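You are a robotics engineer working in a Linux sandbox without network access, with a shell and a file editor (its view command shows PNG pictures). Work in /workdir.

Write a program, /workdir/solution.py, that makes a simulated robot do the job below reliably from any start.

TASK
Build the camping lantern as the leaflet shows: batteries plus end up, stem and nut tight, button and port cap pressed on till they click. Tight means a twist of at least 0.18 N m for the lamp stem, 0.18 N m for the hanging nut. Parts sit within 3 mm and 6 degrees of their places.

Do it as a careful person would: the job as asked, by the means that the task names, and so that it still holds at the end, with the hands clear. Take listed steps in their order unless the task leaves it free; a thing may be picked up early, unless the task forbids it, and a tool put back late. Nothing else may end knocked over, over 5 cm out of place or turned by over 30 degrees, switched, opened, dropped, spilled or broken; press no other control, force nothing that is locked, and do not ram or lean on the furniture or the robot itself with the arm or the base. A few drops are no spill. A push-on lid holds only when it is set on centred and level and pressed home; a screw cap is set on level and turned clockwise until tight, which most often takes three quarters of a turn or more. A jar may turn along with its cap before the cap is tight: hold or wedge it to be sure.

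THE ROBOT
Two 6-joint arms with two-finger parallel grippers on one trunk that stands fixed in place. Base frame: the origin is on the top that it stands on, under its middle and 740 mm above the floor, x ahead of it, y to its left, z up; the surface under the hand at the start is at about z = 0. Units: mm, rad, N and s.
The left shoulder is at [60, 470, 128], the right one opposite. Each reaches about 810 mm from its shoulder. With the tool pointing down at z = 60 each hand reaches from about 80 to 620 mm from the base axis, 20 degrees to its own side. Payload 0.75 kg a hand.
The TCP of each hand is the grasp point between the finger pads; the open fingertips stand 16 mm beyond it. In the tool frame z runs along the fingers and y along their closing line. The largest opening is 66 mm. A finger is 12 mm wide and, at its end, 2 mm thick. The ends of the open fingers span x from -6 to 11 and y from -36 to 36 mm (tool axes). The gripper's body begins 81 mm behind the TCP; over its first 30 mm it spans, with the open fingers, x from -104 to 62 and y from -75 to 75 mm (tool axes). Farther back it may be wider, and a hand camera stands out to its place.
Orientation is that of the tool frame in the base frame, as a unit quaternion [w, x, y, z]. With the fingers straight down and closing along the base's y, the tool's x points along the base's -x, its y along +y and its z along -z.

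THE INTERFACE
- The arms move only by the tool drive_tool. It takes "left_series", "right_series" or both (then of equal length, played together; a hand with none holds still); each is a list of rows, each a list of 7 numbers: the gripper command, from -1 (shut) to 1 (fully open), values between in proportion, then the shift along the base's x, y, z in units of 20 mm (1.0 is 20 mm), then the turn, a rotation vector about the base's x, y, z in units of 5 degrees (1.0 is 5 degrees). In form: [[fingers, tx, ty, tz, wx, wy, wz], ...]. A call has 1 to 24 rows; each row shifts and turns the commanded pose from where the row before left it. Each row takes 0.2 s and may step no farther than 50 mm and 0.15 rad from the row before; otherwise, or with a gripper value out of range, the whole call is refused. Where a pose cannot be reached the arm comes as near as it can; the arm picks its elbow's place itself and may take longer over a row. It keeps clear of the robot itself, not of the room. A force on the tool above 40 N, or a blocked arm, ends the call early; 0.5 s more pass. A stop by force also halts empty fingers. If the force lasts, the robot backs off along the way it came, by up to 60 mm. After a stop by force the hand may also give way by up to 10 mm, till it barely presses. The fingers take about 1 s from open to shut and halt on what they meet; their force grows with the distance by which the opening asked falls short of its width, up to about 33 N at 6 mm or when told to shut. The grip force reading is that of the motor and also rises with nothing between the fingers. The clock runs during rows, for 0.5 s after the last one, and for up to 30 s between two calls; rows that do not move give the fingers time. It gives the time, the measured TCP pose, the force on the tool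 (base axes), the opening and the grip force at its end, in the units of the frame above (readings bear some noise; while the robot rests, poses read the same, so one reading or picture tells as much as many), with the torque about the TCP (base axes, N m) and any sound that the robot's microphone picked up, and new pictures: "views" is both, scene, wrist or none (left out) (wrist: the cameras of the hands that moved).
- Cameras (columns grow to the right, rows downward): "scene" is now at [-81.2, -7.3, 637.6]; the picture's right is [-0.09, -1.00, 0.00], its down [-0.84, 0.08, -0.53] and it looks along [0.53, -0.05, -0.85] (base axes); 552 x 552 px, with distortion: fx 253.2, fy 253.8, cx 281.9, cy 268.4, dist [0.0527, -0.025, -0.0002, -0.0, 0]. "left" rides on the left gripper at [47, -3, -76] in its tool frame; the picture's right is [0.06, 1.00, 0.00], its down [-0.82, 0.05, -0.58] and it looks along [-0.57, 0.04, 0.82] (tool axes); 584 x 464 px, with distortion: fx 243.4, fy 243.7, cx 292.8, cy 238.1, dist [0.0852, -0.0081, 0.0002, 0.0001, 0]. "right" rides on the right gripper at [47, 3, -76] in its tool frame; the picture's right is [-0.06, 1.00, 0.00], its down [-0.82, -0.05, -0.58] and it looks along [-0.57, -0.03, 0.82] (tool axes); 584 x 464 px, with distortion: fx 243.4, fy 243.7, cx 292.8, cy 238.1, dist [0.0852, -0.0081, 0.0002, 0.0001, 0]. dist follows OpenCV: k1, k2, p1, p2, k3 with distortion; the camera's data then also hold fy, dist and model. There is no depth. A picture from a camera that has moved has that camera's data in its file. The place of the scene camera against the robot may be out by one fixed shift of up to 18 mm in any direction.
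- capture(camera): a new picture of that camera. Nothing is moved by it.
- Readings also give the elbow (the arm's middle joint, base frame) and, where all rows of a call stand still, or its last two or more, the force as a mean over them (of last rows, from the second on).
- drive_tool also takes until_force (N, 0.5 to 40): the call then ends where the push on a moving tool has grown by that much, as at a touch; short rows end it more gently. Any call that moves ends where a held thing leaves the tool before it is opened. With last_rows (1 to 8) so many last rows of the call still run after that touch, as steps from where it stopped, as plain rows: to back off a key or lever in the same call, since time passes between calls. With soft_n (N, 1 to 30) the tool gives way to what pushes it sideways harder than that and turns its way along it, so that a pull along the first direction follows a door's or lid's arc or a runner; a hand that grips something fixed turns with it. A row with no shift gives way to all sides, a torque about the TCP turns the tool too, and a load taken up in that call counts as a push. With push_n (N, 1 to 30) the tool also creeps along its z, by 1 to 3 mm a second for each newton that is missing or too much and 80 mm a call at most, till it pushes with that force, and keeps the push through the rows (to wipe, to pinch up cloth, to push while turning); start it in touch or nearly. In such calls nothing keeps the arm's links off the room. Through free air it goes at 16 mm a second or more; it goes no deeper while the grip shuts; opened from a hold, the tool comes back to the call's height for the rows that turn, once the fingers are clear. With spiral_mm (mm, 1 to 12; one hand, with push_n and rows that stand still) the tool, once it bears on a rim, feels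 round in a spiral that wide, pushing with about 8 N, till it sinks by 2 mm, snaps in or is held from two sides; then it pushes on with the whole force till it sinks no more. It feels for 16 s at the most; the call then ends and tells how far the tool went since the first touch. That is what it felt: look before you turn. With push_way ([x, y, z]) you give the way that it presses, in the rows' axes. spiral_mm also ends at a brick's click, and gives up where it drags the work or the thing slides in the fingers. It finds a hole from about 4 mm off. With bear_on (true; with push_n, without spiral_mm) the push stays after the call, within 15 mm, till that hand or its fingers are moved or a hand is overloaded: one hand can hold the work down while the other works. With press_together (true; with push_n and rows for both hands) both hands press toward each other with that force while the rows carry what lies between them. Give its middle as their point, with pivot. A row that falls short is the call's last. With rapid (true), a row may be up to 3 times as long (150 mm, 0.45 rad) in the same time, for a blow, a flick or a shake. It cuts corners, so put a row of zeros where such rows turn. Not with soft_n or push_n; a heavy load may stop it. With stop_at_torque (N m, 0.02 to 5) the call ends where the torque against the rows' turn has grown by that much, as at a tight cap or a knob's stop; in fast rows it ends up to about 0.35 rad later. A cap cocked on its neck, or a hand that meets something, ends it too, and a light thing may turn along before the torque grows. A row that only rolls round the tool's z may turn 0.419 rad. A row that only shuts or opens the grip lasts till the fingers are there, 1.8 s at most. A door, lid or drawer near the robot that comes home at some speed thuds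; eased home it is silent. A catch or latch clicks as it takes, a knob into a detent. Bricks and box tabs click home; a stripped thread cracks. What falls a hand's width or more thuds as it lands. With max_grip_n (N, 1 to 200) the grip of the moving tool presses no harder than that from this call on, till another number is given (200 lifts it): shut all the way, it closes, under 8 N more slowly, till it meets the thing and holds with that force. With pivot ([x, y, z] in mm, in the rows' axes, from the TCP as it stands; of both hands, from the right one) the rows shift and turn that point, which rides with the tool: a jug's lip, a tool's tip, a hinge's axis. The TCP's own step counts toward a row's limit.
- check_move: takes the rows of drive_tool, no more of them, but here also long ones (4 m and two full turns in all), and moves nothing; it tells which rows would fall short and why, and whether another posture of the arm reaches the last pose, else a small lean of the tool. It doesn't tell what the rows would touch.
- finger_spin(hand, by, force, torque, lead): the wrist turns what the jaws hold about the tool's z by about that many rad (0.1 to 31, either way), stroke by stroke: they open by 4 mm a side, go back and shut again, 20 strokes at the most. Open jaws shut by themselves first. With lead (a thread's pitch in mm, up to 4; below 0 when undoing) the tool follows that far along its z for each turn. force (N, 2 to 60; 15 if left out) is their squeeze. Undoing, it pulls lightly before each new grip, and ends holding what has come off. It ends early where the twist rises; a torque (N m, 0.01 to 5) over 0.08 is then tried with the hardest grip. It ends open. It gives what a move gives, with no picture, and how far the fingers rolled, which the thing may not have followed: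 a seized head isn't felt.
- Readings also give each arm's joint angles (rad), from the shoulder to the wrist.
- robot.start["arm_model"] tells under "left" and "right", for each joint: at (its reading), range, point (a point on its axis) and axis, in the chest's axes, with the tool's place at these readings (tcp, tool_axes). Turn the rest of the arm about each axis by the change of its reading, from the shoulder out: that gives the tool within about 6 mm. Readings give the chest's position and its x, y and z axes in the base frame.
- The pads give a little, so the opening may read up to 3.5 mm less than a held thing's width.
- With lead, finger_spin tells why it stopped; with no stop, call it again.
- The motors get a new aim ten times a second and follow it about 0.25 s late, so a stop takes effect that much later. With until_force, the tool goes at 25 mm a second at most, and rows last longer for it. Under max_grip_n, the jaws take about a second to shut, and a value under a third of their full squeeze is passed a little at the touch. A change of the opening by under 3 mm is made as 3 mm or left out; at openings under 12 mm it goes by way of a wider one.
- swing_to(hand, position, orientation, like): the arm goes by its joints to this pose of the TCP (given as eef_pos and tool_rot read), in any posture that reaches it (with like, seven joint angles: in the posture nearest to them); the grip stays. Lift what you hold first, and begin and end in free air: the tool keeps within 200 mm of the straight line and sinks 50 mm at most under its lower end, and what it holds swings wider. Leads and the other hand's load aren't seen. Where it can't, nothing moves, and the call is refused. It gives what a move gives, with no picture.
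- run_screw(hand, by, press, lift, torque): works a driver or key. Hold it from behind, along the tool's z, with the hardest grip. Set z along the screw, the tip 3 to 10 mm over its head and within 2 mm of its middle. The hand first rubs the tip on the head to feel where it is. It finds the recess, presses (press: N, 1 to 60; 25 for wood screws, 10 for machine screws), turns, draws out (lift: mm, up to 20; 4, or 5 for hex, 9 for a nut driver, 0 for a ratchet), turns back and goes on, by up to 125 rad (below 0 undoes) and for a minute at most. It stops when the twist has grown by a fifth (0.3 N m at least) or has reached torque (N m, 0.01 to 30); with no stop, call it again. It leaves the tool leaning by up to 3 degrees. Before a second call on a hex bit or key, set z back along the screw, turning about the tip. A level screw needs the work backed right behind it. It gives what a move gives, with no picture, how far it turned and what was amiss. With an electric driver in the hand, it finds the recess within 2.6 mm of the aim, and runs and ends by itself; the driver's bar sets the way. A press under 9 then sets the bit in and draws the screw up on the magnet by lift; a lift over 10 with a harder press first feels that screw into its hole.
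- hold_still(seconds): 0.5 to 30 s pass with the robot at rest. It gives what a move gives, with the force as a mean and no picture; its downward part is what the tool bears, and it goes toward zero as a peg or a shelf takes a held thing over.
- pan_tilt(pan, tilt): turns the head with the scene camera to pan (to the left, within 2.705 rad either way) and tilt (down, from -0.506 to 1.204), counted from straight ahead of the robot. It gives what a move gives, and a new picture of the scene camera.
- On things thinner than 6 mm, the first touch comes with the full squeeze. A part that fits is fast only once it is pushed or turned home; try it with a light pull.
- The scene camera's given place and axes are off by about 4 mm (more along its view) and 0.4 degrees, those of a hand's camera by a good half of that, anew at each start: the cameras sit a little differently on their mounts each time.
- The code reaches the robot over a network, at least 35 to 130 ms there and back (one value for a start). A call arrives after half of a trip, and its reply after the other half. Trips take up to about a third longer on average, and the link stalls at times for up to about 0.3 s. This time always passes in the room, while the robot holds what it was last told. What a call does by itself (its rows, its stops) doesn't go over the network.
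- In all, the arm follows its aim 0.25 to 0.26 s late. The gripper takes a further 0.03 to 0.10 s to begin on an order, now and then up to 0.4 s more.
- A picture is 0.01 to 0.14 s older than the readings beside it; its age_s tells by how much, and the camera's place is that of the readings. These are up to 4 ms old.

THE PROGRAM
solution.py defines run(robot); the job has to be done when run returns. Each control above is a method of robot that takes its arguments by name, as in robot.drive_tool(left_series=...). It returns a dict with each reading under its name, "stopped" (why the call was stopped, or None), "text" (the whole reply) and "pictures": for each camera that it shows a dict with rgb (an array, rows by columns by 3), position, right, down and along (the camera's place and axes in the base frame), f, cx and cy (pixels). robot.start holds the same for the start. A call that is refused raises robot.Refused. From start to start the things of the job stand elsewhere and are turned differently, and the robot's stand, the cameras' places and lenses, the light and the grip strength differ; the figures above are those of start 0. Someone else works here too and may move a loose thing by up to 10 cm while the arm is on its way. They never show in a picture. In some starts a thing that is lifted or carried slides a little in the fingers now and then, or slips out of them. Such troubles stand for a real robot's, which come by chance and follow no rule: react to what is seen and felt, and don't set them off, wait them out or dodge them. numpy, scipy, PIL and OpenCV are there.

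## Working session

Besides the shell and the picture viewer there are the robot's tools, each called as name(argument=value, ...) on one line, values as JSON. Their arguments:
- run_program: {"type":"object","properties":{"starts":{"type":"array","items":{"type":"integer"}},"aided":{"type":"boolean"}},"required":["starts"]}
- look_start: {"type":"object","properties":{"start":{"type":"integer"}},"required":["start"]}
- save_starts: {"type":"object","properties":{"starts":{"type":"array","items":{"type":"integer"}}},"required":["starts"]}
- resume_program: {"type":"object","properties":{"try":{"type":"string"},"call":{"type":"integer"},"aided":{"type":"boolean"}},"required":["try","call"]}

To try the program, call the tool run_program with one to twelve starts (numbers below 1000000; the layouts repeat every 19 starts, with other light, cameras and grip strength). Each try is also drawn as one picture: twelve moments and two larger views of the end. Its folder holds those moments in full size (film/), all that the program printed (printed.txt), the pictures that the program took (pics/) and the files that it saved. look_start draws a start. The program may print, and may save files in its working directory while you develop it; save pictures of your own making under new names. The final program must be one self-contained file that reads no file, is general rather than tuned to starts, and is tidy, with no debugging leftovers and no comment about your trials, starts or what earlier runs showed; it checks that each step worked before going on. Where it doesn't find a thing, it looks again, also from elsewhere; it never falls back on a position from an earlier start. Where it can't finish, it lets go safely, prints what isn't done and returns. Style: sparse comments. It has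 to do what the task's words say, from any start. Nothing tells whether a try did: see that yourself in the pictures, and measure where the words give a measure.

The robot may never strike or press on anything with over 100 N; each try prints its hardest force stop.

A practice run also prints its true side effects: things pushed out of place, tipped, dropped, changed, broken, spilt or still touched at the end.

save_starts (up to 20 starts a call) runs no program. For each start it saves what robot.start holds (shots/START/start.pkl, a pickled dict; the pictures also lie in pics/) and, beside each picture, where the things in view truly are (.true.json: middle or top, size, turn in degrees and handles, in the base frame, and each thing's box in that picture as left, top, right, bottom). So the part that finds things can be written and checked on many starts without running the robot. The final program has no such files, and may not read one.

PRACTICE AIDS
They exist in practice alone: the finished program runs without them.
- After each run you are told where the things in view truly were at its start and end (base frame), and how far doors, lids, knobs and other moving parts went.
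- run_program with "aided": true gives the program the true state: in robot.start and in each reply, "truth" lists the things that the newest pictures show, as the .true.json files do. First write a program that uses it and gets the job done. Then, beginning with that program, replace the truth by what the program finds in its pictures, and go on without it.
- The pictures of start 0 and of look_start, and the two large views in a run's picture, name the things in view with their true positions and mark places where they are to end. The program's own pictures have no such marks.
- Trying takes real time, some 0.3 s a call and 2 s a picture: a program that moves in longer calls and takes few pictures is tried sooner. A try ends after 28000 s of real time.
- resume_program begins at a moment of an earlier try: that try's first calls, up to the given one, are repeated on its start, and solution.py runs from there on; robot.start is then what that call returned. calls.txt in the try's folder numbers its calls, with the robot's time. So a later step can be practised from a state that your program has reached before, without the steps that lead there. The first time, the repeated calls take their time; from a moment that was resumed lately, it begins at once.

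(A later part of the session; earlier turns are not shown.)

```bash
cd /workdir; cat src/e_arm.py src/f_job.py
```

```text
# ---------------------------------------------------------------- arms

SLACK = np.array([0.15, 0.25, 0.25, 0.25, 0.3, 0.25]) * DEG
SAG = np.array([0, 0.8, 0.8, 1, 1, 0]) * DEG
FINGER_EDGES = [((-4.08, 0.8, 8.24), (-23.22, 6.12, -44.62)), ((7.6, 0.07, 15.94), (2.22, -0.02, 15.76)),
                ((16.87, 20.51, -25.96), (9.66, 4.68, 10.17))]
FINGER_HULL = np.array([(-4, 0.8, 8), (2, 0, 16), (7.6, 0, 16), (9.7, 4.7, 10), (-32, 8, -68), (-32, 40, -68),
                        (22, 31, -50), (22, 8, -58)])
MIRROR = np.array([1, -1, 1])
FINGER_BOXES = np.array([(-5, 10, 0, 6, 6, 16), (-10, 14, 1, 13, -8, 6), (-17, 18, 2, 21, -27, -8),
                         (-27, 23, 4, 32, -81, -27)], float).reshape(-1, 3, 2)
HAND_BOXES = np.array([(-22, 18, -76, 76, -108, -81), (-45, 15, -22, 22, -140, -85), (-130, -45, -25, 25, -140, -96),
                       (15, 62, -24, 24, -102, -72), (-42, 42, -42, 42, -235, -140)], float).reshape(-1, 3, 2)
FIXTURES = [hoops((52, 0), (52, 20), (52, 40)), np.vstack([hoops((34, z)) - X * z / 3 for z in range(0, 400, 20)])] + [
    hoops(*circles) + (x, y, 0) for y in (-470, 470)
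    for x, *circles in ((60, (110, 0), (110, 15)), (60, (75, 40), (75, 70), (75, 100)), (-80, (65, 0), (65, 75)))]
KEEP_OUT = np.vstack([circle(104, z, 60, y, 40)[0] for z in range(90, 200, 20) for y in (-470, 470)]
                     + [circle(52, z, -z / 3, 0, 20)[0] for z in range(60, 400, 20)])  # where the robot lets no hand go
PLAY = np.array([0.11, 0.21, 0.13, 0.1, 0.17, 0.1]) * DEG
STILL = np.array([0.05, 0.15, 0.1, 0.15, 0.15, 0.4]) * DEG
FINE = np.array([0.4, 0.4, 0.7, 0.4 * DEG, 0.4 * DEG, 0.8 * DEG])
ROW = np.repeat([20, 5 * DEG], 3)
REST = np.zeros(6)
PAD = np.array([2.5, 0, 8])  # the middle of a grip in the tool frame
TIP = np.array([8.5, 0, 16])


def hand_boxes(width):
    finger = FINGER_BOXES + Y[:, None] * width / 2
    return np.vstack([finger, np.sort(finger * MIRROR[:, None]), HAND_BOXES])


HAND_CLOUD = box_cloud(hand_boxes(60))
LINK_CLOUD = corners((-24, 24) * 3)


class Limb(Node):
    """Where an arm's tool truly is: the read joint angles plus lasting and passing errors."""

    def __init__(self, state, name, start):
        self.state, self.name, self.q = state, name, None
        self.shoulder = np.array([60, 470 if name == 'left' else -470, 128.0])
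        self.offset, self.sag, self.slack = state.add(np.full(6, 2 * DEG)), state.add(SAG), state.add(SLACK)
        self.read(start)
        lens = inv(self.reading) @ camera_frame(start['pictures'][name])
        self.camera = Camera(state, self, lens, np.array([2.5, 2.5, 2.5, 0.3 * DEG, 0.3 * DEG, 0.3 * DEG]))

    def read(self, reply):
        w, x, y, z = reply[self.name + '_tool_rot']
        self.reading = frame(reply[self.name + '_eef_pos'], Rotation.from_quat([x, y, z, w]).as_matrix())
        q = inverse(self.shoulder, self.reading, strict=False)
        if self.q is not None:
            self.state.fade(self.slack, SLACK, np.exp(-norm(q - self.q) / 2))
        self.q, self.width = q, reply[self.name + '_width']
        tool, axes, points = forward(self.shoulder, q)
        self.lever = np.cross(carry(tool, -100 * Z) - points, axes)[:, 2] / 300

    @property
    def error(self):
        return self.state.x[self.offset] + self.state.x[self.sag] * self.lever + self.state.x[self.slack]

    def pose(self):
        return forward(self.shoulder, self.q + self.error)[0]

    def gain(self):
        _, axes, points = forward(self.shoulder, self.q + self.error)
        G = np.zeros((6, len(self.state.x)))
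        G[:, self.offset] = G[:, self.slack] = np.hstack([np.cross(points, axes), axes]).T
        G[:, self.sag] = G[:, self.offset] * self.lever
        return G

    def cloud(self, q):
        """Points all over the arm at true joint angles q."""
        tool, _, joints = forward(self.shoulder, q)
        links = [p + LINK_CLOUD for a, b in (joints[1:3], joints[2:4]) for p in np.linspace(a, b, 10)]
        return np.vstack(links + [carry(tool, HAND_CLOUD)])

    def pieces(self):
        """Point sets whose hulls make up the arm."""
        tool, _, joints = forward(self.shoulder, self.q + self.error)
        ball = corners((-28, 28) * 3)
        links = [np.vstack([a + (b - a) * f + ball for f in (t, t + 0.25)])
                 for a, b in (joints[1:3], joints[2:4]) for t in (0, 0.25, 0.5, 0.75)]
        finger = FINGER_HULL + Y * self.width / 2
        return [carry(tool, p) for p in (finger, finger * MIRROR, *map(corners, HAND_BOXES))] + links

    def mask(self, view):
        for points in self.pieces()[:2 if view.camera is self.camera else None]:
            view.cover(points, 2)

    def fit_fingers(self, view):
        """Find how the camera sits on the hand from the edges of the open fingers."""
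        p, t = (np.vstack(v)[::2] for v in zip(*[segment(a, b) for a, b in FINGER_EDGES]))
        p = p + Y * self.width / 2
        points = carry(self.pose(), np.vstack([p, p * MIRROR]))
        tangents = np.vstack([t, -t * MIRROR]) @ self.pose()[:3, :3].T
        state, start = self.state, self.state.x.copy()
        G = self.gain() - self.camera.gain()
        S = G @ state.P @ G.T
        for reach in (20, 16, 12, 9, 6, 4, 3, 3):
            uv, normals = view.trace(points, tangents)
            target, weight = view.edges(uv, -normals, reach, from_dark=True)
            miss, J = ((target - uv) * normals).sum(1), view.motion(points, normals)
            Jw = J.T * weight * view.shows(points) / (1 + (miss / (0.25 * reach)) ** 2)
            blend = inv(np.eye(6) + Jw @ J @ S)
            state.x = start + state.P @ G.T @ blend @ Jw @ (miss + J @ G @ (state.x - start))
        good = np.mean((weight * (abs(miss) < 1))[view.shows(points)]) > 0.6
        if good:
            state.P = state.P - state.P @ G.T @ blend @ Jw @ J @ G @ state.P
        else:
            state.x = start
        return good


def between(A, B, f):
    return frame(A[:3, 3] + f * (B[:3, 3] - A[:3, 3]), rot(f * rotvec(B[:3, :3] @ A[:3, :3].T)) @ A[:3, :3])


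def apart(A, B):
    return norm(B[:3, 3] - A[:3, 3]), norm(rotvec(B[:3, :3] @ A[:3, :3].T))


def tool_at(point, azimuth, pitch=0):
    R = heading(azimuth, pitch)
    return frame(point - R @ PAD, R)


class Arm(Limb):
    """An arm that moves to true poses, round whatever stands in its way."""

    def __init__(self, job, name):
        super().__init__(job.world.state, name, job.robot.start)
        self.job, self.lag, self.jaws, self.load = job, np.zeros(6), 1.0, None
        side = np.sign(self.shoulder[1])
        self.home = tool_at(np.array([310, 500 * side, 290]), 0.12 * side)

    def joints(self, T):
        return inverse(self.shoulder, T)

    def outward(self, point):
        return bearing(point - self.shoulder)

    def facing(self, point, distance, R):
        """The pose with these axes in which the camera sees the point between the fingers."""
        return frame(point - R @ (self.camera.relative()[:3, 3] + distance * unit(Z - 0.3 * X)), R)

    def play(self, q, way):
        """How far friction makes each joint trail its aim when it turns that way."""
        reach = norm((forward(self.shoulder, q)[2][3] - self.shoulder)[:2])
        return np.where(way > 0, PLAY, -PLAY - np.array([0, 0.002 * reach - 0.25, 0.33, 0, 0, 0]) * DEG)

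    def send(self, steps, **options):
        return self.job.call('drive_tool', **{self.name + '_series': [[self.jaws, *map(float, s / ROW)] for s in steps]}, **options)

    def drive(self, path, rest=1, **options):
        """Take the joints through these readings, aiming past each by what friction holds back."""
        q, aim, rows = self.q, forward(self.shoulder, self.q + self.lag)[0], []
        start, moving = self.q, np.ptp([q, *path], axis=0) > STILL
        for goal in path:
            self.lag = np.where(moving, self.play(goal, goal - q), self.lag)
            q, last, aim = goal, aim, forward(self.shoulder, goal + self.lag)[0]
            distance, angle = apart(last, aim)
            n = int(max(distance / 48, angle / 0.145)) + 1
            rows += [np.r_[(aim - last)[:3, 3], rotvec(aim[:3, :3] @ last[:3, :3].T)] / n] * n
        rows += [REST] * rest
        for i in range(0, len(rows), 24):
            reply = self.send(rows[i:i + 24], **options)
            if 'out of reach' in reply['text']:
                self.lag = np.zeros(6)
                raise Trouble(f'the {self.name} arm fell short')
            if reply['stopped']:
                break
        stuck = np.clip(self.lag + q - self.q, self.play(q, -PLAY), PLAY)
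        self.lag = np.where(abs(self.q - start) > 0.08 * DEG, self.lag, stuck)
        if reply['stopped'] and 'push_n' not in options:
            self.lag = np.zeros(6)
            raise Trouble(f"the {self.name} arm {reply['stopped']}")
        return reply

    def line(self, T, step=20, **options):
        """Move straight to a true tool pose."""
        start = self.pose()
        distance, angle = apart(start, T)
        n = int(max(distance, angle * 250) / step) + 3
        return self.drive([inverse(self.shoulder, between(start, T, (i + 1) / n), False) - self.error
                           for i in range(n)], **options)

    def correct(self, point, shift, R):
        """Shift a point of the tool a little and turn it towards R, if possible without reversing shoulder or elbow."""
        now, axes, joints = forward(self.shoulder, self.q + self.error)
        J = (np.hstack([np.cross(axes, carry(now, point) - joints), axes]) / FINE).T
        wanted, options = np.r_[shift, 0.7 * rotvec(R @ now[:3, :3].T)] / FINE, []
        for free in itertools.product((0, 1), repeat=2):
            A = J * (1, *free, 1, 1, 1)
            step = np.linalg.solve(A.T @ A + np.eye(6) / (1.5 * DEG) ** 2, A.T @ wanted)
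            options.append((wanted @ (wanted - A @ step) + 3 * (step * self.lag < 0)[1:3].sum(), step))
        step = min(options, key=lambda option: option[0])[1]
        return self.drive([self.q + step * f for f in (1 / 3, 2 / 3, 1)])

    def settle(self, T, point=PAD, within=0.6):
        """Correct until the given point of the tool is where T puts it."""
        for leeway in np.arange(1, 3, 0.15):
            miss = carry(T, point) - carry(self.pose(), point)
            if norm(miss * (1, 1, 0.5)) < within * leeway and apart(self.pose(), T)[1] < 1.3 * DEG * leeway:
                return
            if leeway > 1.8 and miss[2] < -3:
                return self.relax()
            self.correct(point, 0.7 * miss, T[:3, :3])

    def feed(self, T, point, step, give=7):
        """Lower a point of the tool to where T puts it, keeping it in line. False if something stops it short."""
        strain, target = 0, carry(T, point)
        while (miss := target - carry(self.pose(), point))[2] < -0.5 and strain <= give:
            if norm(miss[:2]) > 25:
                raise Trouble(f'the {self.name} hand is far off its line')
            down = np.clip(-miss[2], 1.5, 2.5 if strain else step)
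            self.correct(point, np.r_[0.65 * miss[:2], -down], T[:3, :3])
            sunk = (target - miss - carry(self.pose(), point))[2]
            strain = 0 if sunk > 0.4 * down and strain < 5 else strain + down - sunk
        if strain > 3:
            self.relax()
        return strain <= give

    def push(self, force, **options):
        """Press down with a force, then ease off."""
        reply = self.drive([], rest=4 if options else 10, push_n=force, push_way=[0, 0, -1], **options)
        if not reply['stopped']:
            self.relax()

    def relax(self):
        """Stop pressing: a move that is ended by force makes the measured pose the commanded one."""
        self.send([np.r_[1.5 * Z, 0, 0, 0]] * 12, until_force=0.5)
        self.lag = np.zeros(6)

    def shift(self, by):
        """Move by a vector, leaning the tool outward if the reach demands it."""
        T, bend = shifted(self.pose(), by), min(self.q[2] + self.error[2], JOINT_MIN[2]) - 0.03
        leaning = (frame(T[:3, 3], rot(level(self.q[0] - PI / 2) * a) @ T[:3, :3]) for a in np.arange(0, 0.4, 0.02))
        self.line(next((P for P in leaning if inverse(self.shoulder, P, False)[2] > bend), T))

    def set_jaws(self, width, force=200):
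        self.jaws = float(np.clip(width / 33 - 1, -1, 1))
        return self.drive([], rest=4 if force > 8 else 9, max_grip_n=force)

    def obstacles(self, ignore=(), alone=False):
        clouds = [carry(t.pose(), t.shape.cloud) for t in self.job.world.things
                  if t.known and t not in ignore and not (self.load and self.load in (t, t.parent))]
        other = [arm.cloud(arm.q + arm.error) for arm in self.job.arms if arm is not self and not alone]
        return np.vstack(clouds + FIXTURES + other + [self.job.wall()])

    def clearance(self, q, cloud, width, under_way=False):
        """The least gap between the arm at true joint angles q and the cloud or the table."""
        tool, _, joints = forward(self.shoulder, q)
        boxes = hand_boxes(width)
        local = carry(inv(tool), np.vstack([cloud, KEEP_OUT]))
        gaps = [box_gap(local[norm(local + 70 * Z, axis=1) < 230], boxes)]
        lowest = np.minimum(boxes[..., 0] * tool[2, :3], boxes[..., 1] * tool[2, :3]).sum(1) + tool[2, 3]
        gaps.append(lowest[0 if under_way else 8:].min() - 5)
        high = cloud[cloud[:, 2] > 105]
        for a, b in (joints[1:3], joints[2:4]):
            along = np.clip((high - a) @ (b - a) / 300 ** 2, 0, 1)[:, None]
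            gaps.append(norm(high - a - along * (b - a), axis=1).min() - 35)
        if under_way and self.load:
            shape, T = self.load.shape, tool @ self.load.relative()
            local = carry(inv(T), cloud)
            x, y, z = local.T
            gaps.append(np.hypot((np.hypot(x, y) - shape.radius).clip(0), np.maximum(-z, z - shape.height).clip(0)).min())
            gaps += [carry(T, shape.cloud)[:, 2].min(), box_gap(local, shape.boxes)]
        return min(gaps)

    def sweep(self, *stops):
        """Joint angles at short steps along straight lines in joint space."""
        path = []
        for a, b in zip(stops, stops[1:]):
            n = int(max(norm((b - a)[:3] * (500, 500, 400)) / 30, abs(b - a).max() / 0.11)) + 1
            path += [a + (b - a) * (i + 1) / n for i in range(n)]
        return path

    def raised(self, q, height):
        """The posture with the tool at this height, drawn in as far as the reach demands."""
        T = forward(self.shoulder, q)[0]
        for inward in range(0, 300, 20):
            up = self.joints(shifted(T, Z * max(height - T[2, 3], 0) - level(q[0]) * inward))
            if up is not None and up[2] >= min(q[2] - 0.01, 0.75):
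                return up
        return q

    def travel(self, T):
        """Move to a pose in free air."""
        start, goal, cloud = self.q + self.error, self.joints(T), self.obstacles()
        if goal is None:
            raise Trouble('a pose is out of reach')

        def gap(q):
            return self.clearance(q, cloud, self.width, True)
        for rise in (20, 40, 60, 80) if gap(start) < 4 else ():
            if gap(start := self.raised(start, self.at[2] + rise)) > 4:
                break
        wanted = min(25, 0.8 * gap(start), 0.8 * gap(goal))
        heights = (0, 120, 170, 220, 270, 320, 370)
        plans = [(self.raised(start, h), self.raised(goal, h)) for h in heights]
        home, scatter = self.joints(self.home), self.job.chance.normal
        plans += [(a, np.clip(scatter((a + b) / 2 * (1 - f) + home * f, (0.3, 0.3, 0.3, 0, 0.2, 0.7)), JOINT_MIN, JOINT_MAX), b)
                  for f in (0, 0, 0, 0.2, 0.2, 0.4, 0.4, 0.6, 0.8, 1) for a, b in plans]
        best, chosen = 2, None
        for stops in plans:
            path, least = self.sweep(start, *stops, goal), np.inf
            for q in path:
                least = min(least, gap(q))
                if least <= best:
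                    break
            if least > best:
                best, chosen = least, path
            if best >= wanted and chosen:
                break
        if chosen is None:
            raise Trouble('no free way for the ' + self.name + ' arm')
        self.drive([q - self.error for q in self.sweep(self.q + self.error, start)[:-1] + chosen])


# ---------------------------------------------------------------- looking

KINDS = ['leaflet', 'base', 'hood', 'cover', 'rack', 'stem', *['rod'] * 4, 'reflector', 'diffuser', *['battery'] * 4, 'seal',
         'nut', 'button', 'cap', 'globe']
TOPPLING = ['button', 'cap', 'battery', 'stem', 'diffuser', 'globe', 'rod', 'nut']
SLIDE = np.array([0.5, 0.1, 1, 0.005, 0.02, 0.01])


class Lookout:
    """The robot with its cameras, and what it knows of the table."""

    def __init__(self, robot):
        self.robot, self.world, self.pan = robot, World(), None
        self.clicks, self.failures, self.chance = 0, 0, np.random.default_rng(0)
        self.arms = [Arm(self, name) for name in ('left', 'right')]
        self.scene = Camera(self.world.state, None, camera_frame(robot.start['pictures']['scene']),
                            np.array([10, 10, 10, 0.5 * DEG, 0.5 * DEG, 0.5 * DEG]))
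        self.things = [self.world.add(kind) for kind in KINDS]
        self.base, self.rack = self.one('base'), self.one('rack')
        for thing, place in zip(self.every('stem') + self.every('rod'), [(0, 0)] + SOCKETS):
            thing.put(self.rack, upright(*place, RACK_BOARD[5]), np.zeros(6))
            thing.found = True
        self.one('nut').tumbled = True

    def every(self, kind):
        return [t for t in self.things if t.kind == kind]

    def one(self, kind):
        return self.every(kind)[0]

    def other(self, arm):
        return self.arms[arm is self.arms[0]]

    def wall(self):
        leaflet = self.one('leaflet')
        T = upright(*leaflet.at, bearing(leaflet.pose()[:3, 0])) if leaflet.known else upright(480, 0)
        return carry(T, grid([215], range(-800, 800, 30), range(0, 450, 30)))

    def call(self, name, **arguments):
        try:
            reply = getattr(self.robot, name)(**arguments)
        except self.robot.Refused as refusal:
            raise Trouble(f'{name} was refused: {refusal}') from None
        self.clicks += 'snap' in str(reply.get('heard'))
        if 'left_eef_pos' in reply:
            for arm in self.arms:
                arm.read(reply)
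        for arm in self.arms:
            if arm.load and arm.width < 0.5 * arm.held_width:
                arm.held_width, arm.lag = 0, np.zeros(6)
                raise Trouble(f'the {arm.load.kind} slipped in the fingers')
        return reply

    def picture(self, arm=None):
        """A new view from an arm's camera or from the scene camera."""
        name = arm.name if arm else 'scene'
        view = View(self.call('capture', camera=name)['pictures'][name], arm.camera if arm else self.scene)
        for a in self.arms:
            a.mask(view)
        if not arm:
            for points in FIXTURES:
                view.cover(points, 3)
        return view

    def turn_head(self, pan):
        if pan != self.pan:
            T = camera_frame(self.call('pan_tilt', pan=pan, tilt=1.05)['pictures']['scene'])
            self.scene.local, self.scene.pivot, self.pan = T, frame(T[:3, 3]), pan
            self.world.state.loosen(self.scene.index, np.array([2, 2, 2, 0.2 * DEG, 0.2 * DEG, 0.2 * DEG]))

    def park(self, arm):
        if apart(arm.pose(), arm.home)[0] > 40:
            arm.travel(arm.home)

    def look(self, arm=None, first=None):
        """Take a picture and follow every thing in it. Returns the view and, by thing, whether it was seen."""
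        view, seen = self.picture(arm), {}
        if arm and arm.load:
            self.world.state.loosen(arm.load.index, SLIDE * (1 + 2 * (arm.load.kind == 'seal')))
        for thing in sorted(self.things, key=lambda t: (t.kind == 'globe', t is not first)):
            if thing.known and not (thing.fitted and thing.shape.belly) and (not arm or norm(thing.middle - arm.camera.at) < 420):
                seen[thing] = self.world.fit(view, thing)
        return view, seen

    def find_rack(self, view, near, within):
        """The rack is told from the rods and stem that it still holds."""
        held = [t for t in self.things if t.parent is self.rack]
        self.rack.shape = rack_shape([tuple(t.local[:2, 3]) for t in held])
        found = self.world.search(view, self.rack, [standing('rack')], near, within)
        self.rack.shape = SHAPES['rack']
        for thing in held:
            tilt = 0.015 * (thing.kind == 'rod')
            thing.put(self.rack, thing.local, np.array([1.5, 1.5, 0, tilt, tilt, 0]))
        return found

    def find(self, view, thing, within=np.inf):
        near = thing.middle
        if thing is self.rack:
            return self.find_rack(view, near, within)
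        if thing.kind == 'rod':
            return view.camera is not self.scene and self.world.search_rod(view, thing, near)
        may_lie = thing.kind in TOPPLING and (thing.tumbled or thing.lies)
        found = self.world.search(view, thing, [standing(thing.kind)] + [lying(thing.kind)] * may_lie, near, within)
        thing.tumbled |= may_lie
        return found

    def follow(self, arm, thing):
        """Make sure that the hand camera sees the thing where it is thought to be."""
        self.world.state.loosen((thing.parent or thing).index, 2 * JOSTLE * (1, 1, 0, 0, 0, 0.3))
        view, seen = self.look(arm, thing)
        if not seen.get(thing):
            lost = thing.parent if thing.parent and not seen.get(thing.parent) else thing
            was, lost.found = lost.at, False
            if not self.find(view, lost, 170) or norm(lost.at - was) > 12 or lost.tumbled:
                raise Trouble(f'the {thing.kind} is not where it was')

    def glance(self):
        """Check the loose things with the scene camera, and look for those that have gone."""
        for thing in self.things:
            self.world.state.loosen(thing.index, 0.5 * JOSTLE * (not thing.parent))
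        view, seen = self.look()
        for thing in self.things:
            if not thing.found:
                self.find(view, thing)
            elif not thing.parent and seen.get(thing) is False:
                thing.found = False
                self.find(view, thing, 140)
                thing.found = True

    def survey(self):
        """Clear the arms away and look over the table, turning the head for whatever is missing."""
        for arm in sorted(self.arms, key=lambda arm: -arm.at[2]) * 2:
            with contextlib.suppress(Trouble):
                self.park(arm)
        for pan in (0, 0.45, -0.45):
            self.turn_head(pan)
            self.glance()
            if all(thing.found or thing.kind == 'rod' for thing in self.things):
                break

    def wake(self):
        for arm in self.arms:
            arm.fit_fingers(View(self.robot.start['pictures'][arm.name], arm.camera))
            arm.drive(arm.sweep(arm.q, arm.raised(arm.q, 270)))
```

```bash
cd /workdir; cat src/g_skills.py
```

```text
# ---------------------------------------------------------------- handling

GRIPS = {  # height on the thing when it stands and when it lies, width there, squeeze
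    'base': (62, 0, 8, 200), 'button': (14, 12, 25, 25), 'cap': (14, 11, 18, 10), 'battery': (43, 41, 26, 200),
    'cover': (38, 0, 50, 200), 'stem': (60, 55, 25, 200), 'seal': (12.5, 0, 4.5, 200), 'diffuser': (62, 58, 36, 15),
    'globe': (96, 96, 56, 20), 'rod': (145, 140, 6, 200), 'reflector': (19.5, 0, 29, 200), 'hood': (36, 0, 44, 200),
    'nut': (14, 16, 33, 200)}
ASIDE = {'stem': (1.8, 0, 0), 'nut': (1.8, 0, 0), 'seal': (3, 27.8, 0)}


def grip_point(thing):
    return Z * GRIPS[thing.kind][int(thing.lies)]


def grip(kind, point, azimuth, pitch):
    """The tool pose that holds a thing with this point on its axis; the seal is held by its wall."""
    return tool_at(np.maximum(point, (-np.inf, -np.inf, 10)) + heading(azimuth) @ ASIDE.get(kind, (0, 0, 0)), azimuth, pitch)


class Handler(Lookout):
    """Taking things up and setting them down."""

    def effort(self, arm, T, rise, width, cloud):
        """How awkward it is to come down to a tool pose from rise above it. After failures, chance has a say."""
        path = [arm.joints(shifted(T, Z * h)) for h in np.linspace(0, rise, int(rise / 25) + 2)]
        gap = all(q is not None for q in path) and min(arm.clearance(q, cloud, min(width, 66)) for q in path)
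        if gap <= 2:
            return np.inf
        elbow, wrist = np.min(path, 0)[[2, 4]]
        return 20 / min(gap, 25) + 0.3 / min(wrist, 0.8) + 0.5 / (elbow - 0.35) + abs(path[0][5]) / 2.6 \
            + self.failures * self.chance.uniform(0, 0.7)

    def azimuths(self, arm, point):
        return self.base.yaw + (round((arm.outward(point) - self.base.yaw) / (15 * DEG)) + np.arange(-9, 10)) * 15 * DEG

    def taking(self, arm, thing, azimuth, pitch, cloud, T):
        """The effort to grip the thing at T."""
        point = carry(T, grip_point(thing))
        return self.effort(arm, grip(thing.kind, point, azimuth, pitch), self.overhead(thing) + 50,
                           GRIPS[thing.kind][2] + 16, cloud)

    def overhead(self, thing):
        """How far above their grip the fingers are clear of the thing."""
        top = GRIPS[thing.kind][2] / 2 if thing.lies else thing.shape.height - grip_point(thing)[2]
        return top + 10

    def make_way(self, arm, point):
        if norm((self.other(arm).at - point)[:2]) < 250:
            self.park(self.other(arm))

    def pick(self, arm, thing, azimuth, pitch):
        clear, point, yaw = self.overhead(thing), grip_point(thing), thing.yaw

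        def above(rise):
            T = grip(thing.kind, carry(thing.pose(), point), azimuth + (thing.yaw - yaw) * thing.lies, pitch)
            return shifted(T, Z * rise)
        self.make_way(arm, thing.at)
        arm.jaws = 1.0
        back = shifted(above(clear + 50), -70 * np.sin(max(pitch, 0)) * level(azimuth))
        arm.travel(back if self.effort(arm, back, 0, 66, arm.obstacles()) < 8 else above(clear + 50))
        self.follow(arm, thing)
        arm.line(above(clear + 14))
        self.follow(arm, thing)
        arm.jaws = min((GRIPS[thing.kind][2] + 16) / 33 - 1, 1)
        arm.settle(above(clear + 3), within=2)
        arm.line(above(4), rest=3)
        self.look(arm, thing)
        arm.settle(above(0), within=0.7)
        thing.rest, thing.source = np.eye(4) if thing.parent else thing.pose(), (thing.parent, thing.relative())
        self.close(arm, thing)
        if thing is not self.base:
            arm.shift(Z * 60)
            self.look(arm, thing)

    def close(self, arm, thing):
        width, force = GRIPS[thing.kind][2:]
        arm.set_jaws(0, force)
        if not max(width - 6, 1) < arm.width < width + 3:
            arm.set_jaws(width + 16)
            raise Trouble(f'the {thing.kind} is not in the grip')
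        thing.pass_to(arm, np.array([0.3, 2, 0.3, 0.01, 0.01, 0.01]), PAD)
        thing.pin(grip_point(thing), arm, Y, -ASIDE.get(thing.kind, (0, 0))[1], 0.3)
        arm.load, arm.held_width, thing.fitted = thing, arm.width, False

    def holding(self, arm, foot, azimuth):
        """The tool pose that stands the held thing upright with its foot at the given point."""
        T = inv(arm.load.relative())
        return upright(*foot, azimuth + PI / 2 - bearing(T[:3, 1])) @ T

    def release(self, arm, by=11):
        """Slacken the grip before opening it, so that the thing gets no kick."""
        thing, arm.load = arm.load, None
        thing.put(None, thing.pose(), np.zeros(6))
        arm.set_jaws(0, 1)
        arm.set_jaws(GRIPS[thing.kind][2] + (6 if thing.kind == 'seal' else by), 1)
        arm.drive([], max_grip_n=200)

    def hindering(self, thing, margin, *poses):
        """What lies within margin of the thing at or between these poses; None stands for the robot itself."""
        sides = ConvexHull(np.vstack([carry(T, thing.shape.cloud)[:, :2] for T in poses])).equations
        clouds = {t: carry(t.pose(), t.shape.cloud) for t in self.things if t.known and thing not in (t, t.parent)}
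        return [t for t, cloud in {None: np.vstack(FIXTURES), **clouds}.items()
                if ((cloud[:, :2] @ sides[:, :2].T + sides[:, 2]).max(1) < margin).any()]

    def drag(self, arm, T):
        """Slide the held base, which is too heavy to lift, to the pose T."""
        try:
            for _ in range(3):
                arm.line(shifted(T, Z) @ inv(self.base.relative()), step=8)
        finally:
            arm.relax()
            self.release(arm, 24)
            self.base.put(None, upright(*self.base.at[:2], 0, self.base.yaw), 4 * JOSTLE)
            arm.shift(Z * 80)
            self.park(arm)
            self.base.found = False

    def set_down(self, arm, T):
        """Put the held thing on the table in the pose T."""
        thing = arm.load
        self.make_way(arm, T[:3, 3])
        arm.travel(shifted(T, Z * 60) @ inv(thing.relative()))
        self.look(arm, thing)
        arm.feed(shifted(T, Z * 12) @ inv(thing.relative()), thing.relative()[:3, 3], 20)
        arm.feed(shifted(T, Z * -8) @ inv(thing.relative()), thing.relative()[:3, 3], 3, give=4)
        self.release(arm, 24)
        thing.put(None, T, 4 * JOSTLE * (1, 1, 1, 1, 1, thing.lies), thing.middle)
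        arm.shift(Z * (self.overhead(thing) + 30))

    def lay_aside(self, arm):
        """Set the held thing down on the nearest free place."""
        thing, cloud = arm.load, arm.obstacles(alone=True)
        for T in self.places(thing, range(0, 360, 30)):
            if not self.hindering(thing, 20, T) and self.effort(arm, T @ inv(thing.relative()), 60, 66, cloud) < 8:
                return self.set_down(arm, T)
        raise Trouble(f'no room for the {thing.kind}')

    def move(self, thing, goals):
        """Bring the thing to the first of these poses that an arm can reach."""
        clouds = {arm: arm.obstacles([thing], alone=True) for arm in self.arms}
        for T in itertools.islice(goals, 12):
            turn, ways = rotvec(T[:3, :3] @ thing.pose()[:3, :3].T)[2], []
            for pitch, arm in itertools.product(np.arange(-40, 51, 10) * DEG, self.arms):
                askew = np.radians([0, -20, 20, 180, 160, 200])
                for azimuth in thing.yaw + askew if thing.lies else self.azimuths(arm, thing.at):
                    if (cost := self.taking(arm, thing, azimuth, pitch, clouds[arm], thing.pose())) < np.inf:
                        cost += self.taking(arm, thing, azimuth + turn, pitch, clouds[arm], T)
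                        cost += 2 * abs(pitch) + 10 * thing.lies * abs(np.sin(azimuth - thing.yaw))
                        ways += [(cost, arm, azimuth, pitch)] * int(cost < np.inf)
            if ways:
                _, arm, azimuth, pitch = min(ways, key=lambda way: way[0])
                self.pick(arm, thing, azimuth, pitch)
                (self.drag if thing is self.base else self.set_down)(arm, T)
                return self.survey()
        raise Trouble(f'no way to move the {thing.kind}')

    def places(self, thing, turns=(0,), step=20):
        """Poses of the thing all over the middle of the table, the nearest first."""
        rest = thing.rest if thing.parent else thing.pose()
        spots = sorted(grid(range(130, 460, step), range(-360, 361, step), [rest[2, 3]]), key=lambda p: norm(p - thing.at))
        return (frame(p, rot(Z * turn * DEG) @ rest[:3, :3]) for p in spots for turn in turns)

    def post(self, arm, point, work, across=None):
        """Put the idle hand, clear of the other's poses of work, where it sees the point square to a direction."""
        across = np.cross(Z, work[0][:3, 1]) if across is None else across
        worker, best, chosen = self.other(arm), np.inf, None
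        cloud = np.vstack([arm.obstacles()] + [worker.cloud(inverse(worker.shoulder, T, False)) for T in work]
                          + [carry(T @ worker.load.relative(), worker.load.shape.cloud) for T in work if worker.load])
        for distance, pitch, turn in itertools.product((170, 200, 240), range(70, 0, -10), range(-60, 61, 20)):
            R = heading(arm.outward(point) + turn * DEG, pitch * DEG)
            T = arm.facing(point, distance, R)
            q = arm.joints(T)
            cost = abs(turn) / 6 + abs(pitch - 45) + distance / 2 + 120 * (1 - abs(R[:, 1] @ across))
            if cost < best and q is not None and q[4] > 0.35 and T[2, 3] > 50 and arm.clearance(q, cloud, 66) > 25:
                best, chosen = cost, T
        if chosen is None:
            return self.park(arm)
        arm.jaws = 1.0
        arm.travel(chosen)

    def hover(self, point, distance, along=np.zeros(3)):
        """A hand's view of the point, if possible a free one along the given direction."""
        best, chosen = np.inf, None
        for arm in self.arms:
            cloud = arm.obstacles(alone=True)
            for azimuth, pitch in itertools.product(self.azimuths(arm, point), (20, 0, 40, -20)):
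                T = arm.facing(point, distance, heading(azimuth, pitch * DEG))
                cost = abs(pitch - 20) / 30 + 4 * abs(T[:3, 1] @ along)
                if cost < best and (cost := cost + self.effort(arm, T, 0, 66, cloud)) < best:
                    sight = [point + 10 * Z, carry(T, arm.camera.relative()[:3, 3])]
                    rays = [(t.shape, *carry(inv(t.pose()), sight)) for t in self.things if t.known]
                    if (cost := cost + 5 * any(shape.hides(p[None], eye, 8)[0] for shape, p, eye in rays)) < best:
                        best, chosen = cost, (arm, T)
        if chosen:
            arm, T = chosen
            self.park(self.other(arm))
            arm.jaws = 1.0
            arm.travel(T)
            return self.look(arm)[0]

    def examine(self, thing):
        """Look closely at how a thing rests, and turn it on its side if it is upside down. False if it isn't there."""
        for _ in range(3):
            thing.found, axis = False, thing.pose()[:3, 2] * thing.lies
            view = self.hover(thing.middle, 125 + 1.3 * thing.shape.span, axis if thing.kind in PINS else np.cross(Z, axis))
            if not view or not self.find(view, thing, 60):
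                return False
            wrong = self.world.wrong_way_round(view, thing)
            if wrong and not thing.lies:
                self.lay_over(thing)
            elif wrong is not None:
                if wrong:
                    thing.swap_ends()
                thing.tumbled = False
                return True
        raise Trouble(f'the ends of the {thing.kind} cannot be told apart')

    def hunt(self, thing):
        """Search with the hands' cameras, first where the thing was last seen and then all over the table."""
        thing.tumbled, last = True, thing.middle * (1, 1, 0)
        if thing.found and self.examine(thing):
            return
        for spot in [last] + sorted(grid((120, 340, 560), (-450, -170, 170, 450), [0]), key=lambda p: norm(p - last)):
            view = self.hover(spot, 330)
            if view and self.find(view, thing) and self.examine(thing):
                return
        raise Trouble(f'the {thing.kind} is nowhere to be seen')

    def lay_over(self, thing):
        ways = [(self.taking(arm, thing, azimuth, 50 * DEG, arm.obstacles([thing], alone=True), thing.pose()), arm, azimuth)
                for arm in self.arms for azimuth in self.azimuths(arm, thing.at)]
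        cost, arm, azimuth = min(ways, key=lambda way: way[0])
        if cost == np.inf:
            return self.move(thing, (T for T in self.places(thing, step=60) if not self.hindering(thing, 70, T)))
        thing.tumbled = False
        self.pick(arm, thing, azimuth, 50 * DEG)
        thing.rest, thing.tumbled = frame(Z * thing.shape.radius, heading(azimuth, -40 * DEG) @ thing.relative()[:3, :3]), True
        self.lay_aside(arm)

    def calibrate(self, arm):
        """Look at the base from several sides, which shows the errors of the arm's joints."""
        self.survey()
        for turn, height in ((0, 200), (-70, 150), (70, 150)):
            azimuth = arm.outward(self.base.at) + turn * DEG
            for pitch in np.arange(0, 60, 10) * DEG:
                T = tool_at(self.base.at + Z * height - 40 * level(azimuth), azimuth, pitch)
                if self.effort(arm, T, 0, 66, arm.obstacles()) < 3:
                    arm.travel(T)
                    self.follow(arm, self.base)
                    break
```

```bash
cd /workdir; cat src/h_build.py src/i_run.py
```

```text
# ---------------------------------------------------------------- building

SEATS = {  # heights of a part's foot: clear of what it goes on, where fits begin, as far as it is lowered, and home
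    'button': (48, [48], 44, 41.5), 'cap': (48, [48], 44, 41.5), 'battery': (40, [40], 11, 12), 'cover': (100, [80], 41, 42),
    'stem': (100, [100], 94, 88), 'seal': (225, [], 85, 86), 'diffuser': (225, [168], 87.5, 88),
    'globe': (225, [88], 82, 78), 'rod': (72, [40], 23, 20), 'reflector': (225, [225, 178], 171, 171.5),
    'hood': (225, [214, 180], 171.5, 172), 'nut': (225, [225], 221, 211)}
PITCHES = {'seal': [50]}
FREE_STROKES = {'stem': 3, 'nut': 5}
TIGHT = 0.33


class Builder(Handler):
    """The steps of the leaflet."""

    def spot(self, thing, z):
        return carry(self.base.pose(), (*thing.place, z))

    def foot(self, thing):
        return carry(inv(self.base.pose()), thing.at)

    def surroundings(self, arm, thing):
        return arm.obstacles([thing] + self.every('stem') * (thing.kind == 'seal'), alone=True)

    def plan(self, thing, T):
        """The arm, azimuth and pitch with which a part at T is best taken so that it can be fitted."""
        top, _, low, _ = SEATS[thing.kind]
        seat, best, chosen = self.spot(thing, low) + grip_point(thing), np.inf, None
        for arm in self.arms:
            cloud = self.surroundings(arm, thing)
            if thing.lies:
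                yaw = bearing(T[:3, 2])
                ways = [([yaw], p, p + 90) for p in (-38, -30, -20, -10, 0)] + [([yaw + PI], 50, -40)]
            else:
                ways = [(self.azimuths(arm, T[:3, 3]), p, p) for p in PITCHES.get(thing.kind, (0, 10, 20, 30, 40, -10, -20))]
            for azimuths, before, after in ways:
                cost = (abs(before) + abs(after)) * DEG
                first, take = min((self.taking(arm, thing, a, before * DEG, cloud, T), a) for a in azimuths)
                if cost + first + 1 < best:
                    second = min(self.effort(arm, grip(thing.kind, seat, a, after * DEG), top - low + 20,
                                             GRIPS[thing.kind][2] + 12, cloud) for a in self.azimuths(arm, seat))
                    if cost + first + second < best:
                        best, chosen = cost + first + second, (arm, take, before * DEG)
        return chosen

    def handy(self, point, margin=0):
        """Whether a lantern there is near enough for one hand to screw its nut on and for the other to help."""
        near, far = sorted(norm((point - arm.shoulder)[:2]) for arm in self.arms)
        return near < 492 - margin and far < 560 - margin and point[0] > 160 + margin

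    def corridor(self, T):
        """Poses that the base may take on its way to T, as its console swings round to trail behind."""
        now = self.base.pose()
        swing = np.cross(now[:3, 1], unit(T[:3, 3] - now[:3, 3]))[2]
        return [now] + [T @ upright(0, 0, 0, a) for a in np.linspace(min(swing, 0) - 0.5, max(swing, 0) + 0.5, 5)]

    def draw_near(self):
        """Bring the base within good reach, clearing parts from its way if need be."""
        for _ in range(7):
            if self.handy(self.base.at):
                return
            now = self.base.pose()
            goals = [(self.hindering(self.base, 12, *self.corridor(T)), T) for T in self.places(self.base) if self.handy(T[:3, 3], 12)]
            in_way, T = min(goals, key=lambda goal: sum(1 if t and t.kind in SEATS else 99 for t in goal[0]))
            if not in_way:
                self.move(self.base, [T for in_way, T in goals if not in_way])
            elif thing := in_way[0]:
                if thing.tumbled:
                    self.hunt(thing)
                self.move(thing, (P for P in self.places(thing) if min(apart(P, T)[0], apart(P, now)[0]) > 160 + thing.shape.radius
                                  and not self.hindering(thing, 35, P)))
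        raise Trouble('the base cannot be brought within reach')

    def compare(self, arm, jostled=0.7):
        """Look at the lantern with both hands' cameras. Returns the things that are seen."""
        self.world.state.loosen(self.base.index, jostled * JOSTLE)
        seen = {t for a in (arm, self.other(arm)) for t, there in self.look(a, self.base)[1].items() if there}
        if not any(self.base in (t, t.parent) for t in seen):
            self.base.found = False
            raise Trouble('the base is not where it was')
        return seen

    def insert(self, arm):
        """Lower the held part to its seat."""
        thing, helper = arm.load, self.other(arm)
        top, fits, low, _ = SEATS[thing.kind]
        force = 27 if thing.kind == 'globe' else 7  # the globe drives the seal home
        slender = thing.kind == 'rod'  # it turns in the fingers if its foot is rubbed about
        seat, cloud = self.spot(thing, low), self.surroundings(arm, thing)
        cost, azimuth = min((self.effort(arm, self.holding(arm, seat, a), top - low + 20, arm.width + 10, cloud), a)
                            for a in self.azimuths(arm, seat))
        if cost == np.inf:
            self.lay_aside(arm)
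            raise Trouble(f'the {thing.kind} was badly held')

        def at(z, turn=0):
            return self.holding(arm, self.spot(thing, z) + aside, azimuth + turn)

        def lower(z, step, give=7):
            return arm.feed(at(z), thing.relative()[:3, 3], step, give)

        def enter(fit):
            lower(fit + 11, 12)
            self.compare(arm)
            across, doubt = thing.doubt(self.base)
            if slender and doubt > 0.47:
                self.post(helper, self.spot(thing, fit), work, across)
                self.compare(arm, 0)
            if lower(max(fit - 4, low), 2, force) or not fits:
                return True
            for turn in (0.15, -0.15, 0) * (thing.kind == 'hood'):  # this sweeps leaning rods under its rim
                if thing.at[2] > fit - 2.5:
                    arm.line(at(thing.at[2], turn), push_n=4, push_way=[0, 0, -1])
            if thing.at[2] > fit - 2.5 and not slender:
                arm.push(force + 1, spiral_mm=3)
            return thing.at[2] < fit - 2.5

        def withdraw(z):
            arm.shift(Z * (z - thing.at[2]))
            self.world.state.loosen(thing.index, 3 * SLIDE)
            self.compare(arm)
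        first, aside = max(fits + [low + 3]), 0
        work = [at(z) for z in np.linspace(low, top + 30, 6)]
        self.post(helper, self.spot(thing, 0.8 * first), work)
        arm.travel(at(top + 20))
        self.compare(arm)
        for fit in fits or [first]:
            for attempt in itertools.count():
                if enter(fit):
                    break
                withdraw(fit + 22 if attempt < 3 else top + 20)
                if attempt == 3:
                    raise Trouble(f'the {thing.kind} does not go on')
                aside = level(2.4 * attempt) * 0.5 * attempt
        for harder in (force + 3, 26) if fits and not lower(low, 8, force) and not slender else ():
            if thing.at[2] > low + 3:
                arm.push(harder, spiral_mm=3)
        if thing.kind == 'globe':
            arm.push(force)
        if slender:
            self.compare(arm)
        if fits and (thing.at[2] > low + 5 or slender and norm(self.foot(thing)[:2] - thing.place) > 5):
            withdraw(top + 20)
            raise Trouble(f'the {thing.kind} does not go home')

    def fetch(self, thing):
        way = self.plan(thing, thing.pose())
        if not way and thing.lies and thing.kind in ('diffuser', 'globe', 'rod'):
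            thing.swap_ends()
            way = self.plan(thing, thing.pose())
        if not way:
            free = (T for T in self.places(thing, (0, -45, 45, -90, 90, -135, 135, 180) if thing.lies else (0,), 60)
                    if not self.hindering(thing, 45, T))
            self.move(thing, (T for T in free if self.plan(thing, T)))
            raise Trouble(f'the {thing.kind} was hard to get at')
        self.pick(way[0], thing, *way[1:])

    def leave(self, arm):
        thing, z = arm.load, arm.load.at[2]
        self.release(arm)
        thing.put(self.base, upright(*thing.place, z), np.array([0.7, 0.7, 2, 0.025, 0.025, 0]))
        thing.fitted = True

    def balance(self, arm):
        """Leave the held rod standing straight in its hole, taking it again if it tips."""
        rod = arm.load
        for attempt in range(5):
            point = carry(rod.relative(), grip_point(rod))

            def over(z):
                return shifted(arm.pose(), self.spot(rod, z) + grip_point(rod) - carry(arm.pose(), point))
            arm.settle(over(21.5), point, 0.5)
            arm.feed(over(19.3), point, 1.5, 3)
            self.leave(arm)
            if rod not in self.compare(arm, 1) or lean(rod.pose()) < 1.2 * DEG or attempt == 4:
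                return
            arm.set_jaws(30)
            arm.settle(shifted(arm.pose(), carry(rod.pose(), grip_point(rod)) - carry(arm.pose(), PAD)), within=1)
            self.close(arm, rod)

    def put_on(self, thing):
        if thing.parent not in self.arms:
            self.fetch(thing)
        arm, self.clicks, thing.strokes = thing.parent, 0, 0
        self.insert(arm)
        (self.balance if thing.kind == 'rod' else self.leave)(arm)
        if thing.kind == 'globe':
            self.one('seal').put(self.base, upright(0, 0, thing.at[2] - 8), np.array([0.3, 0.3, 2, 0.01, 0.01, 0]))
        arm.shift(Z * 30)
        self.confirm(arm, thing)

    def confirm(self, arm, thing):
        """Make sure that a part has stayed on the lantern: if it doesn't show there, look for it on the table."""
        seen = self.compare(arm, 2.5)
        print(thing.kind, thing in seen, (self.foot(thing) - (*thing.place, 0)).round(1), round(lean(thing.pose()) / DEG, 1))
        arm.shift(Z * 15 + 45 * np.cross(Z, arm.pose()[:3, 1]) * (thing.kind == 'seal'))
        if thing not in seen and thing.kind != 'globe':
            thing.found, thing.tumbled = False, True
            self.survey()
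            thing.found, thing.fitted = True, thing.parent is self.base
            if not thing.fitted:
                raise Trouble(f'the {thing.kind} fell off')

    def approach(self, thing, z, rise, width, pitches):
        """Bring the better placed hand to rise above a height on a fitted part. Returns its arm, azimuth and pitch."""
        point, ways = self.spot(thing, z), []
        for arm in self.arms:
            cloud = arm.obstacles([thing], alone=True)
            ways += [(self.effort(arm, tool_at(point, a, p * DEG), rise, width, cloud) + 3 * p * DEG
                      + apart(arm.pose(), tool_at(point, a, p * DEG))[1] / 3 + norm(point - arm.shoulder) / 200, arm, a, p * DEG)
                     for a in self.azimuths(arm, point) for p in pitches]
        cost, arm, azimuth, pitch = min(ways, key=lambda way: way[0])
        if cost == np.inf:
            raise Trouble(f'no hand gets at the fitted {thing.kind}')
        self.post(self.other(arm), self.spot(thing, 0.8 * z), [tool_at(point + Z * h, azimuth, pitch) for h in (0, rise)])
        arm.set_jaws(width)
        arm.travel(tool_at(point + Z * rise, azimuth, pitch))
        self.compare(arm)
        return arm, azimuth, pitch

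    def press(self, thing):
        """Press the button or the cap with shut fingertips till it clicks."""
        arm, azimuth, pitch = self.approach(thing, 66, 30, 0, (0, 10, 20))
        arm.settle(shifted(tool_at(self.spot(thing, 76), azimuth, pitch), -8 * pitch * level(azimuth)), within=1)
        arm.push(30 if thing.strokes else 28)
        arm.shift(Z * 40)
        thing.strokes += 1
        if not self.clicks:
            self.confirm(arm, thing)
            if thing.strokes < 3:
                raise Trouble(f'the {thing.kind} did not click')
            print(f'The {thing.kind} was pressed three times, but no click was heard.')

    def brace(self, arm, work):
        """Hold the base down with the idle hand's fingertips, clear of the other hand's poses of work."""
        worker, best, chosen = self.other(arm), -np.inf, None
        fixed = arm.obstacles([self.base], alone=True)
        moving = np.vstack([worker.cloud(inverse(worker.shoulder, T, False)) for T in work])
        for side, pitch, turn, roll in itertools.product(range(4), (30, 40, 50, 60), range(-60, 61, 20), (0, -1, 1)):
            point = carry(self.base.pose(), (58 + 3 * (side == 3)) * level(side * PI / 2) + Z * DECK)
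            R = heading(arm.outward(point) + turn * DEG, pitch * DEG) @ rot(Z * roll * PI / 2)
            T = frame(point - R @ (5, 0, 16), R)
            q = arm.joints(T)
            if q is not None and q[4] > 0.35 and arm.joints(shifted(T, Z * 15 - 30 * R[:, 2])) is not None:
                merit = min(arm.clearance(q, fixed, 0), 6) * 5 - abs(turn) / 20 - pitch / 20 + 30
                if merit > best and (merit := merit - max(30 - arm.clearance(q, moving, 0), 0)) > best:
                    best, chosen = merit, T
        if chosen is None:
            raise Trouble('no hand can hold the base')
        arm.jaws = -1.0
        arm.travel(shifted(chosen, Z * 15 - 30 * chosen[:3, 2]))
        arm.line(shifted(chosen, Z * 8))
        arm.settle(shifted(chosen, Z * 5), within=1)
        arm.drive([], rest=8, push_n=12, push_way=[0, 0, -1], bear_on=True)

    def twist(self, arm, angle, rows, **options):
        """Roll the wrist clockwise by an angle a row. Returns the torque against it and whether it was stopped."""
        axis = arm.reading[:3, 2]
        reply = arm.send([np.r_[0, 0, 0, axis * angle]] * rows + [REST] * 3, **options)
        return -axis @ reply[arm.name + '_torque'], bool(reply['stopped'])

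    def stroke(self, arm, pace):
        """Turn as far as the wrist allows, and gently once it gets stiff. True when the thread is tight."""
        while arm.q[5] < 2.7 - pace:
            torque, stopped = self.twist(arm, pace, min(int((2.75 - arm.q[5]) / pace), 21), stop_at_torque=0.1, push_n=3)
            for _ in range(20 * (stopped or torque > 0.15)):
                if arm.q[5] < 2.95 and self.twist(arm, 0.015, 1)[0] > TIGHT:
                    return True
        return False

    def screw(self, thing):
        height, _, width, _ = GRIPS[thing.kind]
        arm = self.approach(thing, thing.at[2] + height, 30, width + 14, (0,))[0]
        helper = self.other(arm)
        arm.line(grip(thing.kind, self.spot(thing, thing.at[2] + height + 3), bearing(-arm.pose()[:3, 0]), 0))
        self.brace(helper, [arm.pose() @ upright(0, 0, 10, a) for a in np.arange(0, 2 * PI, 0.4)])
        tight, there = False, True
        for _ in range(11):
            thing.put(self.base, upright(0, 0, thing.at[2]), np.array([0.2, 0.2, 1.5, 0.003, 0.003, 0]))
            self.twist(arm, (-2.7 - arm.q[5]) / 15, 15)
            self.world.state.loosen(self.base.index, 2 * JOSTLE)
            self.look(arm, self.base)
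            arm.settle(grip(thing.kind, carry(thing.pose(), Z * height), bearing(-arm.pose()[:3, 0]), 0))
            arm.set_jaws(0)
            if there := arm.width > width - 6:
                thing.strokes += 1
                tight = self.stroke(arm, 0.26 if thing.strokes <= FREE_STROKES[thing.kind] else 0.1)
            arm.set_jaws(width + 13)
            arm.shift(Z * 12)
            if tight or not there:
                break
        helper.shift(Z * 30 - 30 * helper.pose()[:3, 2])
        thing.put(self.base, upright(0, 0, SEATS[thing.kind][3] + 1), np.array([0.2, 0.2, 3, 0.003, 0.003, 0]))
        arm.shift(Z * 30)
        self.confirm(arm, thing)
        if not tight:
            raise Trouble(f'the {thing.kind} does not get tight')

    def install(self, thing):
        for arm in self.arms:
            if arm.load and arm.load is not thing:
                self.lay_aside(arm)
        if self.failures and not self.one('cover').fitted:
            self.base.found = False
        self.survey()
        thing.tumbled |= self.failures >= 3
        for wanted in [self.base] + [self.rack] * (thing.parent is self.rack) + [thing]:
            if not wanted.found or wanted.tumbled and not wanted.parent:
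                self.hunt(wanted)
        if not self.one('battery').fitted and thing.parent not in self.arms:
            self.draw_near()
        if not thing.fitted:
            self.put_on(thing)
        finish = {'button': self.press, 'cap': self.press, 'stem': self.screw, 'nut': self.screw}
        if thing.kind in finish:
            finish[thing.kind](thing)

    def recover(self):
        """Open a hand that has lost its load or was stopped at work, and see whether the load fell back into the rack."""
        for arm in self.arms:
            if (thing := arm.load) and not arm.held_width:
                self.release(arm, 24)
                thing.found, thing.tumbled = thing.source[0] is self.rack, True
                if thing.found:
                    thing.put(*thing.source, np.array([1, 1, 0, 0.03, 0.03, 0]) if thing.kind == 'rod' else 5 * JOSTLE)
                    thing.found = bool(self.look(arm, self.rack)[1].get(thing))
                arm.shift(Z * 40)
            elif not arm.load and arm.jaws == -1 and arm.width > 3:
                arm.set_jaws(arm.width + 14)

    def insist(self, step, *arguments):
        for attempt in itertools.count():
            self.failures = min(attempt, 4)
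            try:
                self.recover()
                return step(*arguments)
            except Trouble:
                if attempt == 8:
                    raise

    def withdraw(self):
        for arm in self.arms:
            if arm.load:
                self.lay_aside(arm)
        for arm in sorted(self.arms, key=lambda arm: -arm.at[2]):
            self.park(arm)

    def steps(self):
        places = {'battery': WELLS, 'rod': ROD_HOLES, **{kind: [place] for kind, place in PINS.items()}}
        for kind in SEATS:
            for thing, place in zip(self.every(kind), places.get(kind, [(0, 0)])):
                thing.place = np.array(place, float)
                yield thing


def run(robot):
    builder = Builder(robot)
    parts = list(builder.steps())
    try:
        builder.insist(builder.wake)
        for arm in builder.arms:
            builder.insist(builder.calibrate, arm)
        while parts:
            builder.insist(builder.install, parts[0])
            parts.pop(0)
    except Trouble as trouble:
        print(f"Stopped because {trouble}. Not done: {', '.join(part.kind for part in parts)}.")
    try:
        builder.insist(builder.withdraw)
    except Trouble as trouble:
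        print(f'The hands could not be cleared away: {trouble}.')
```

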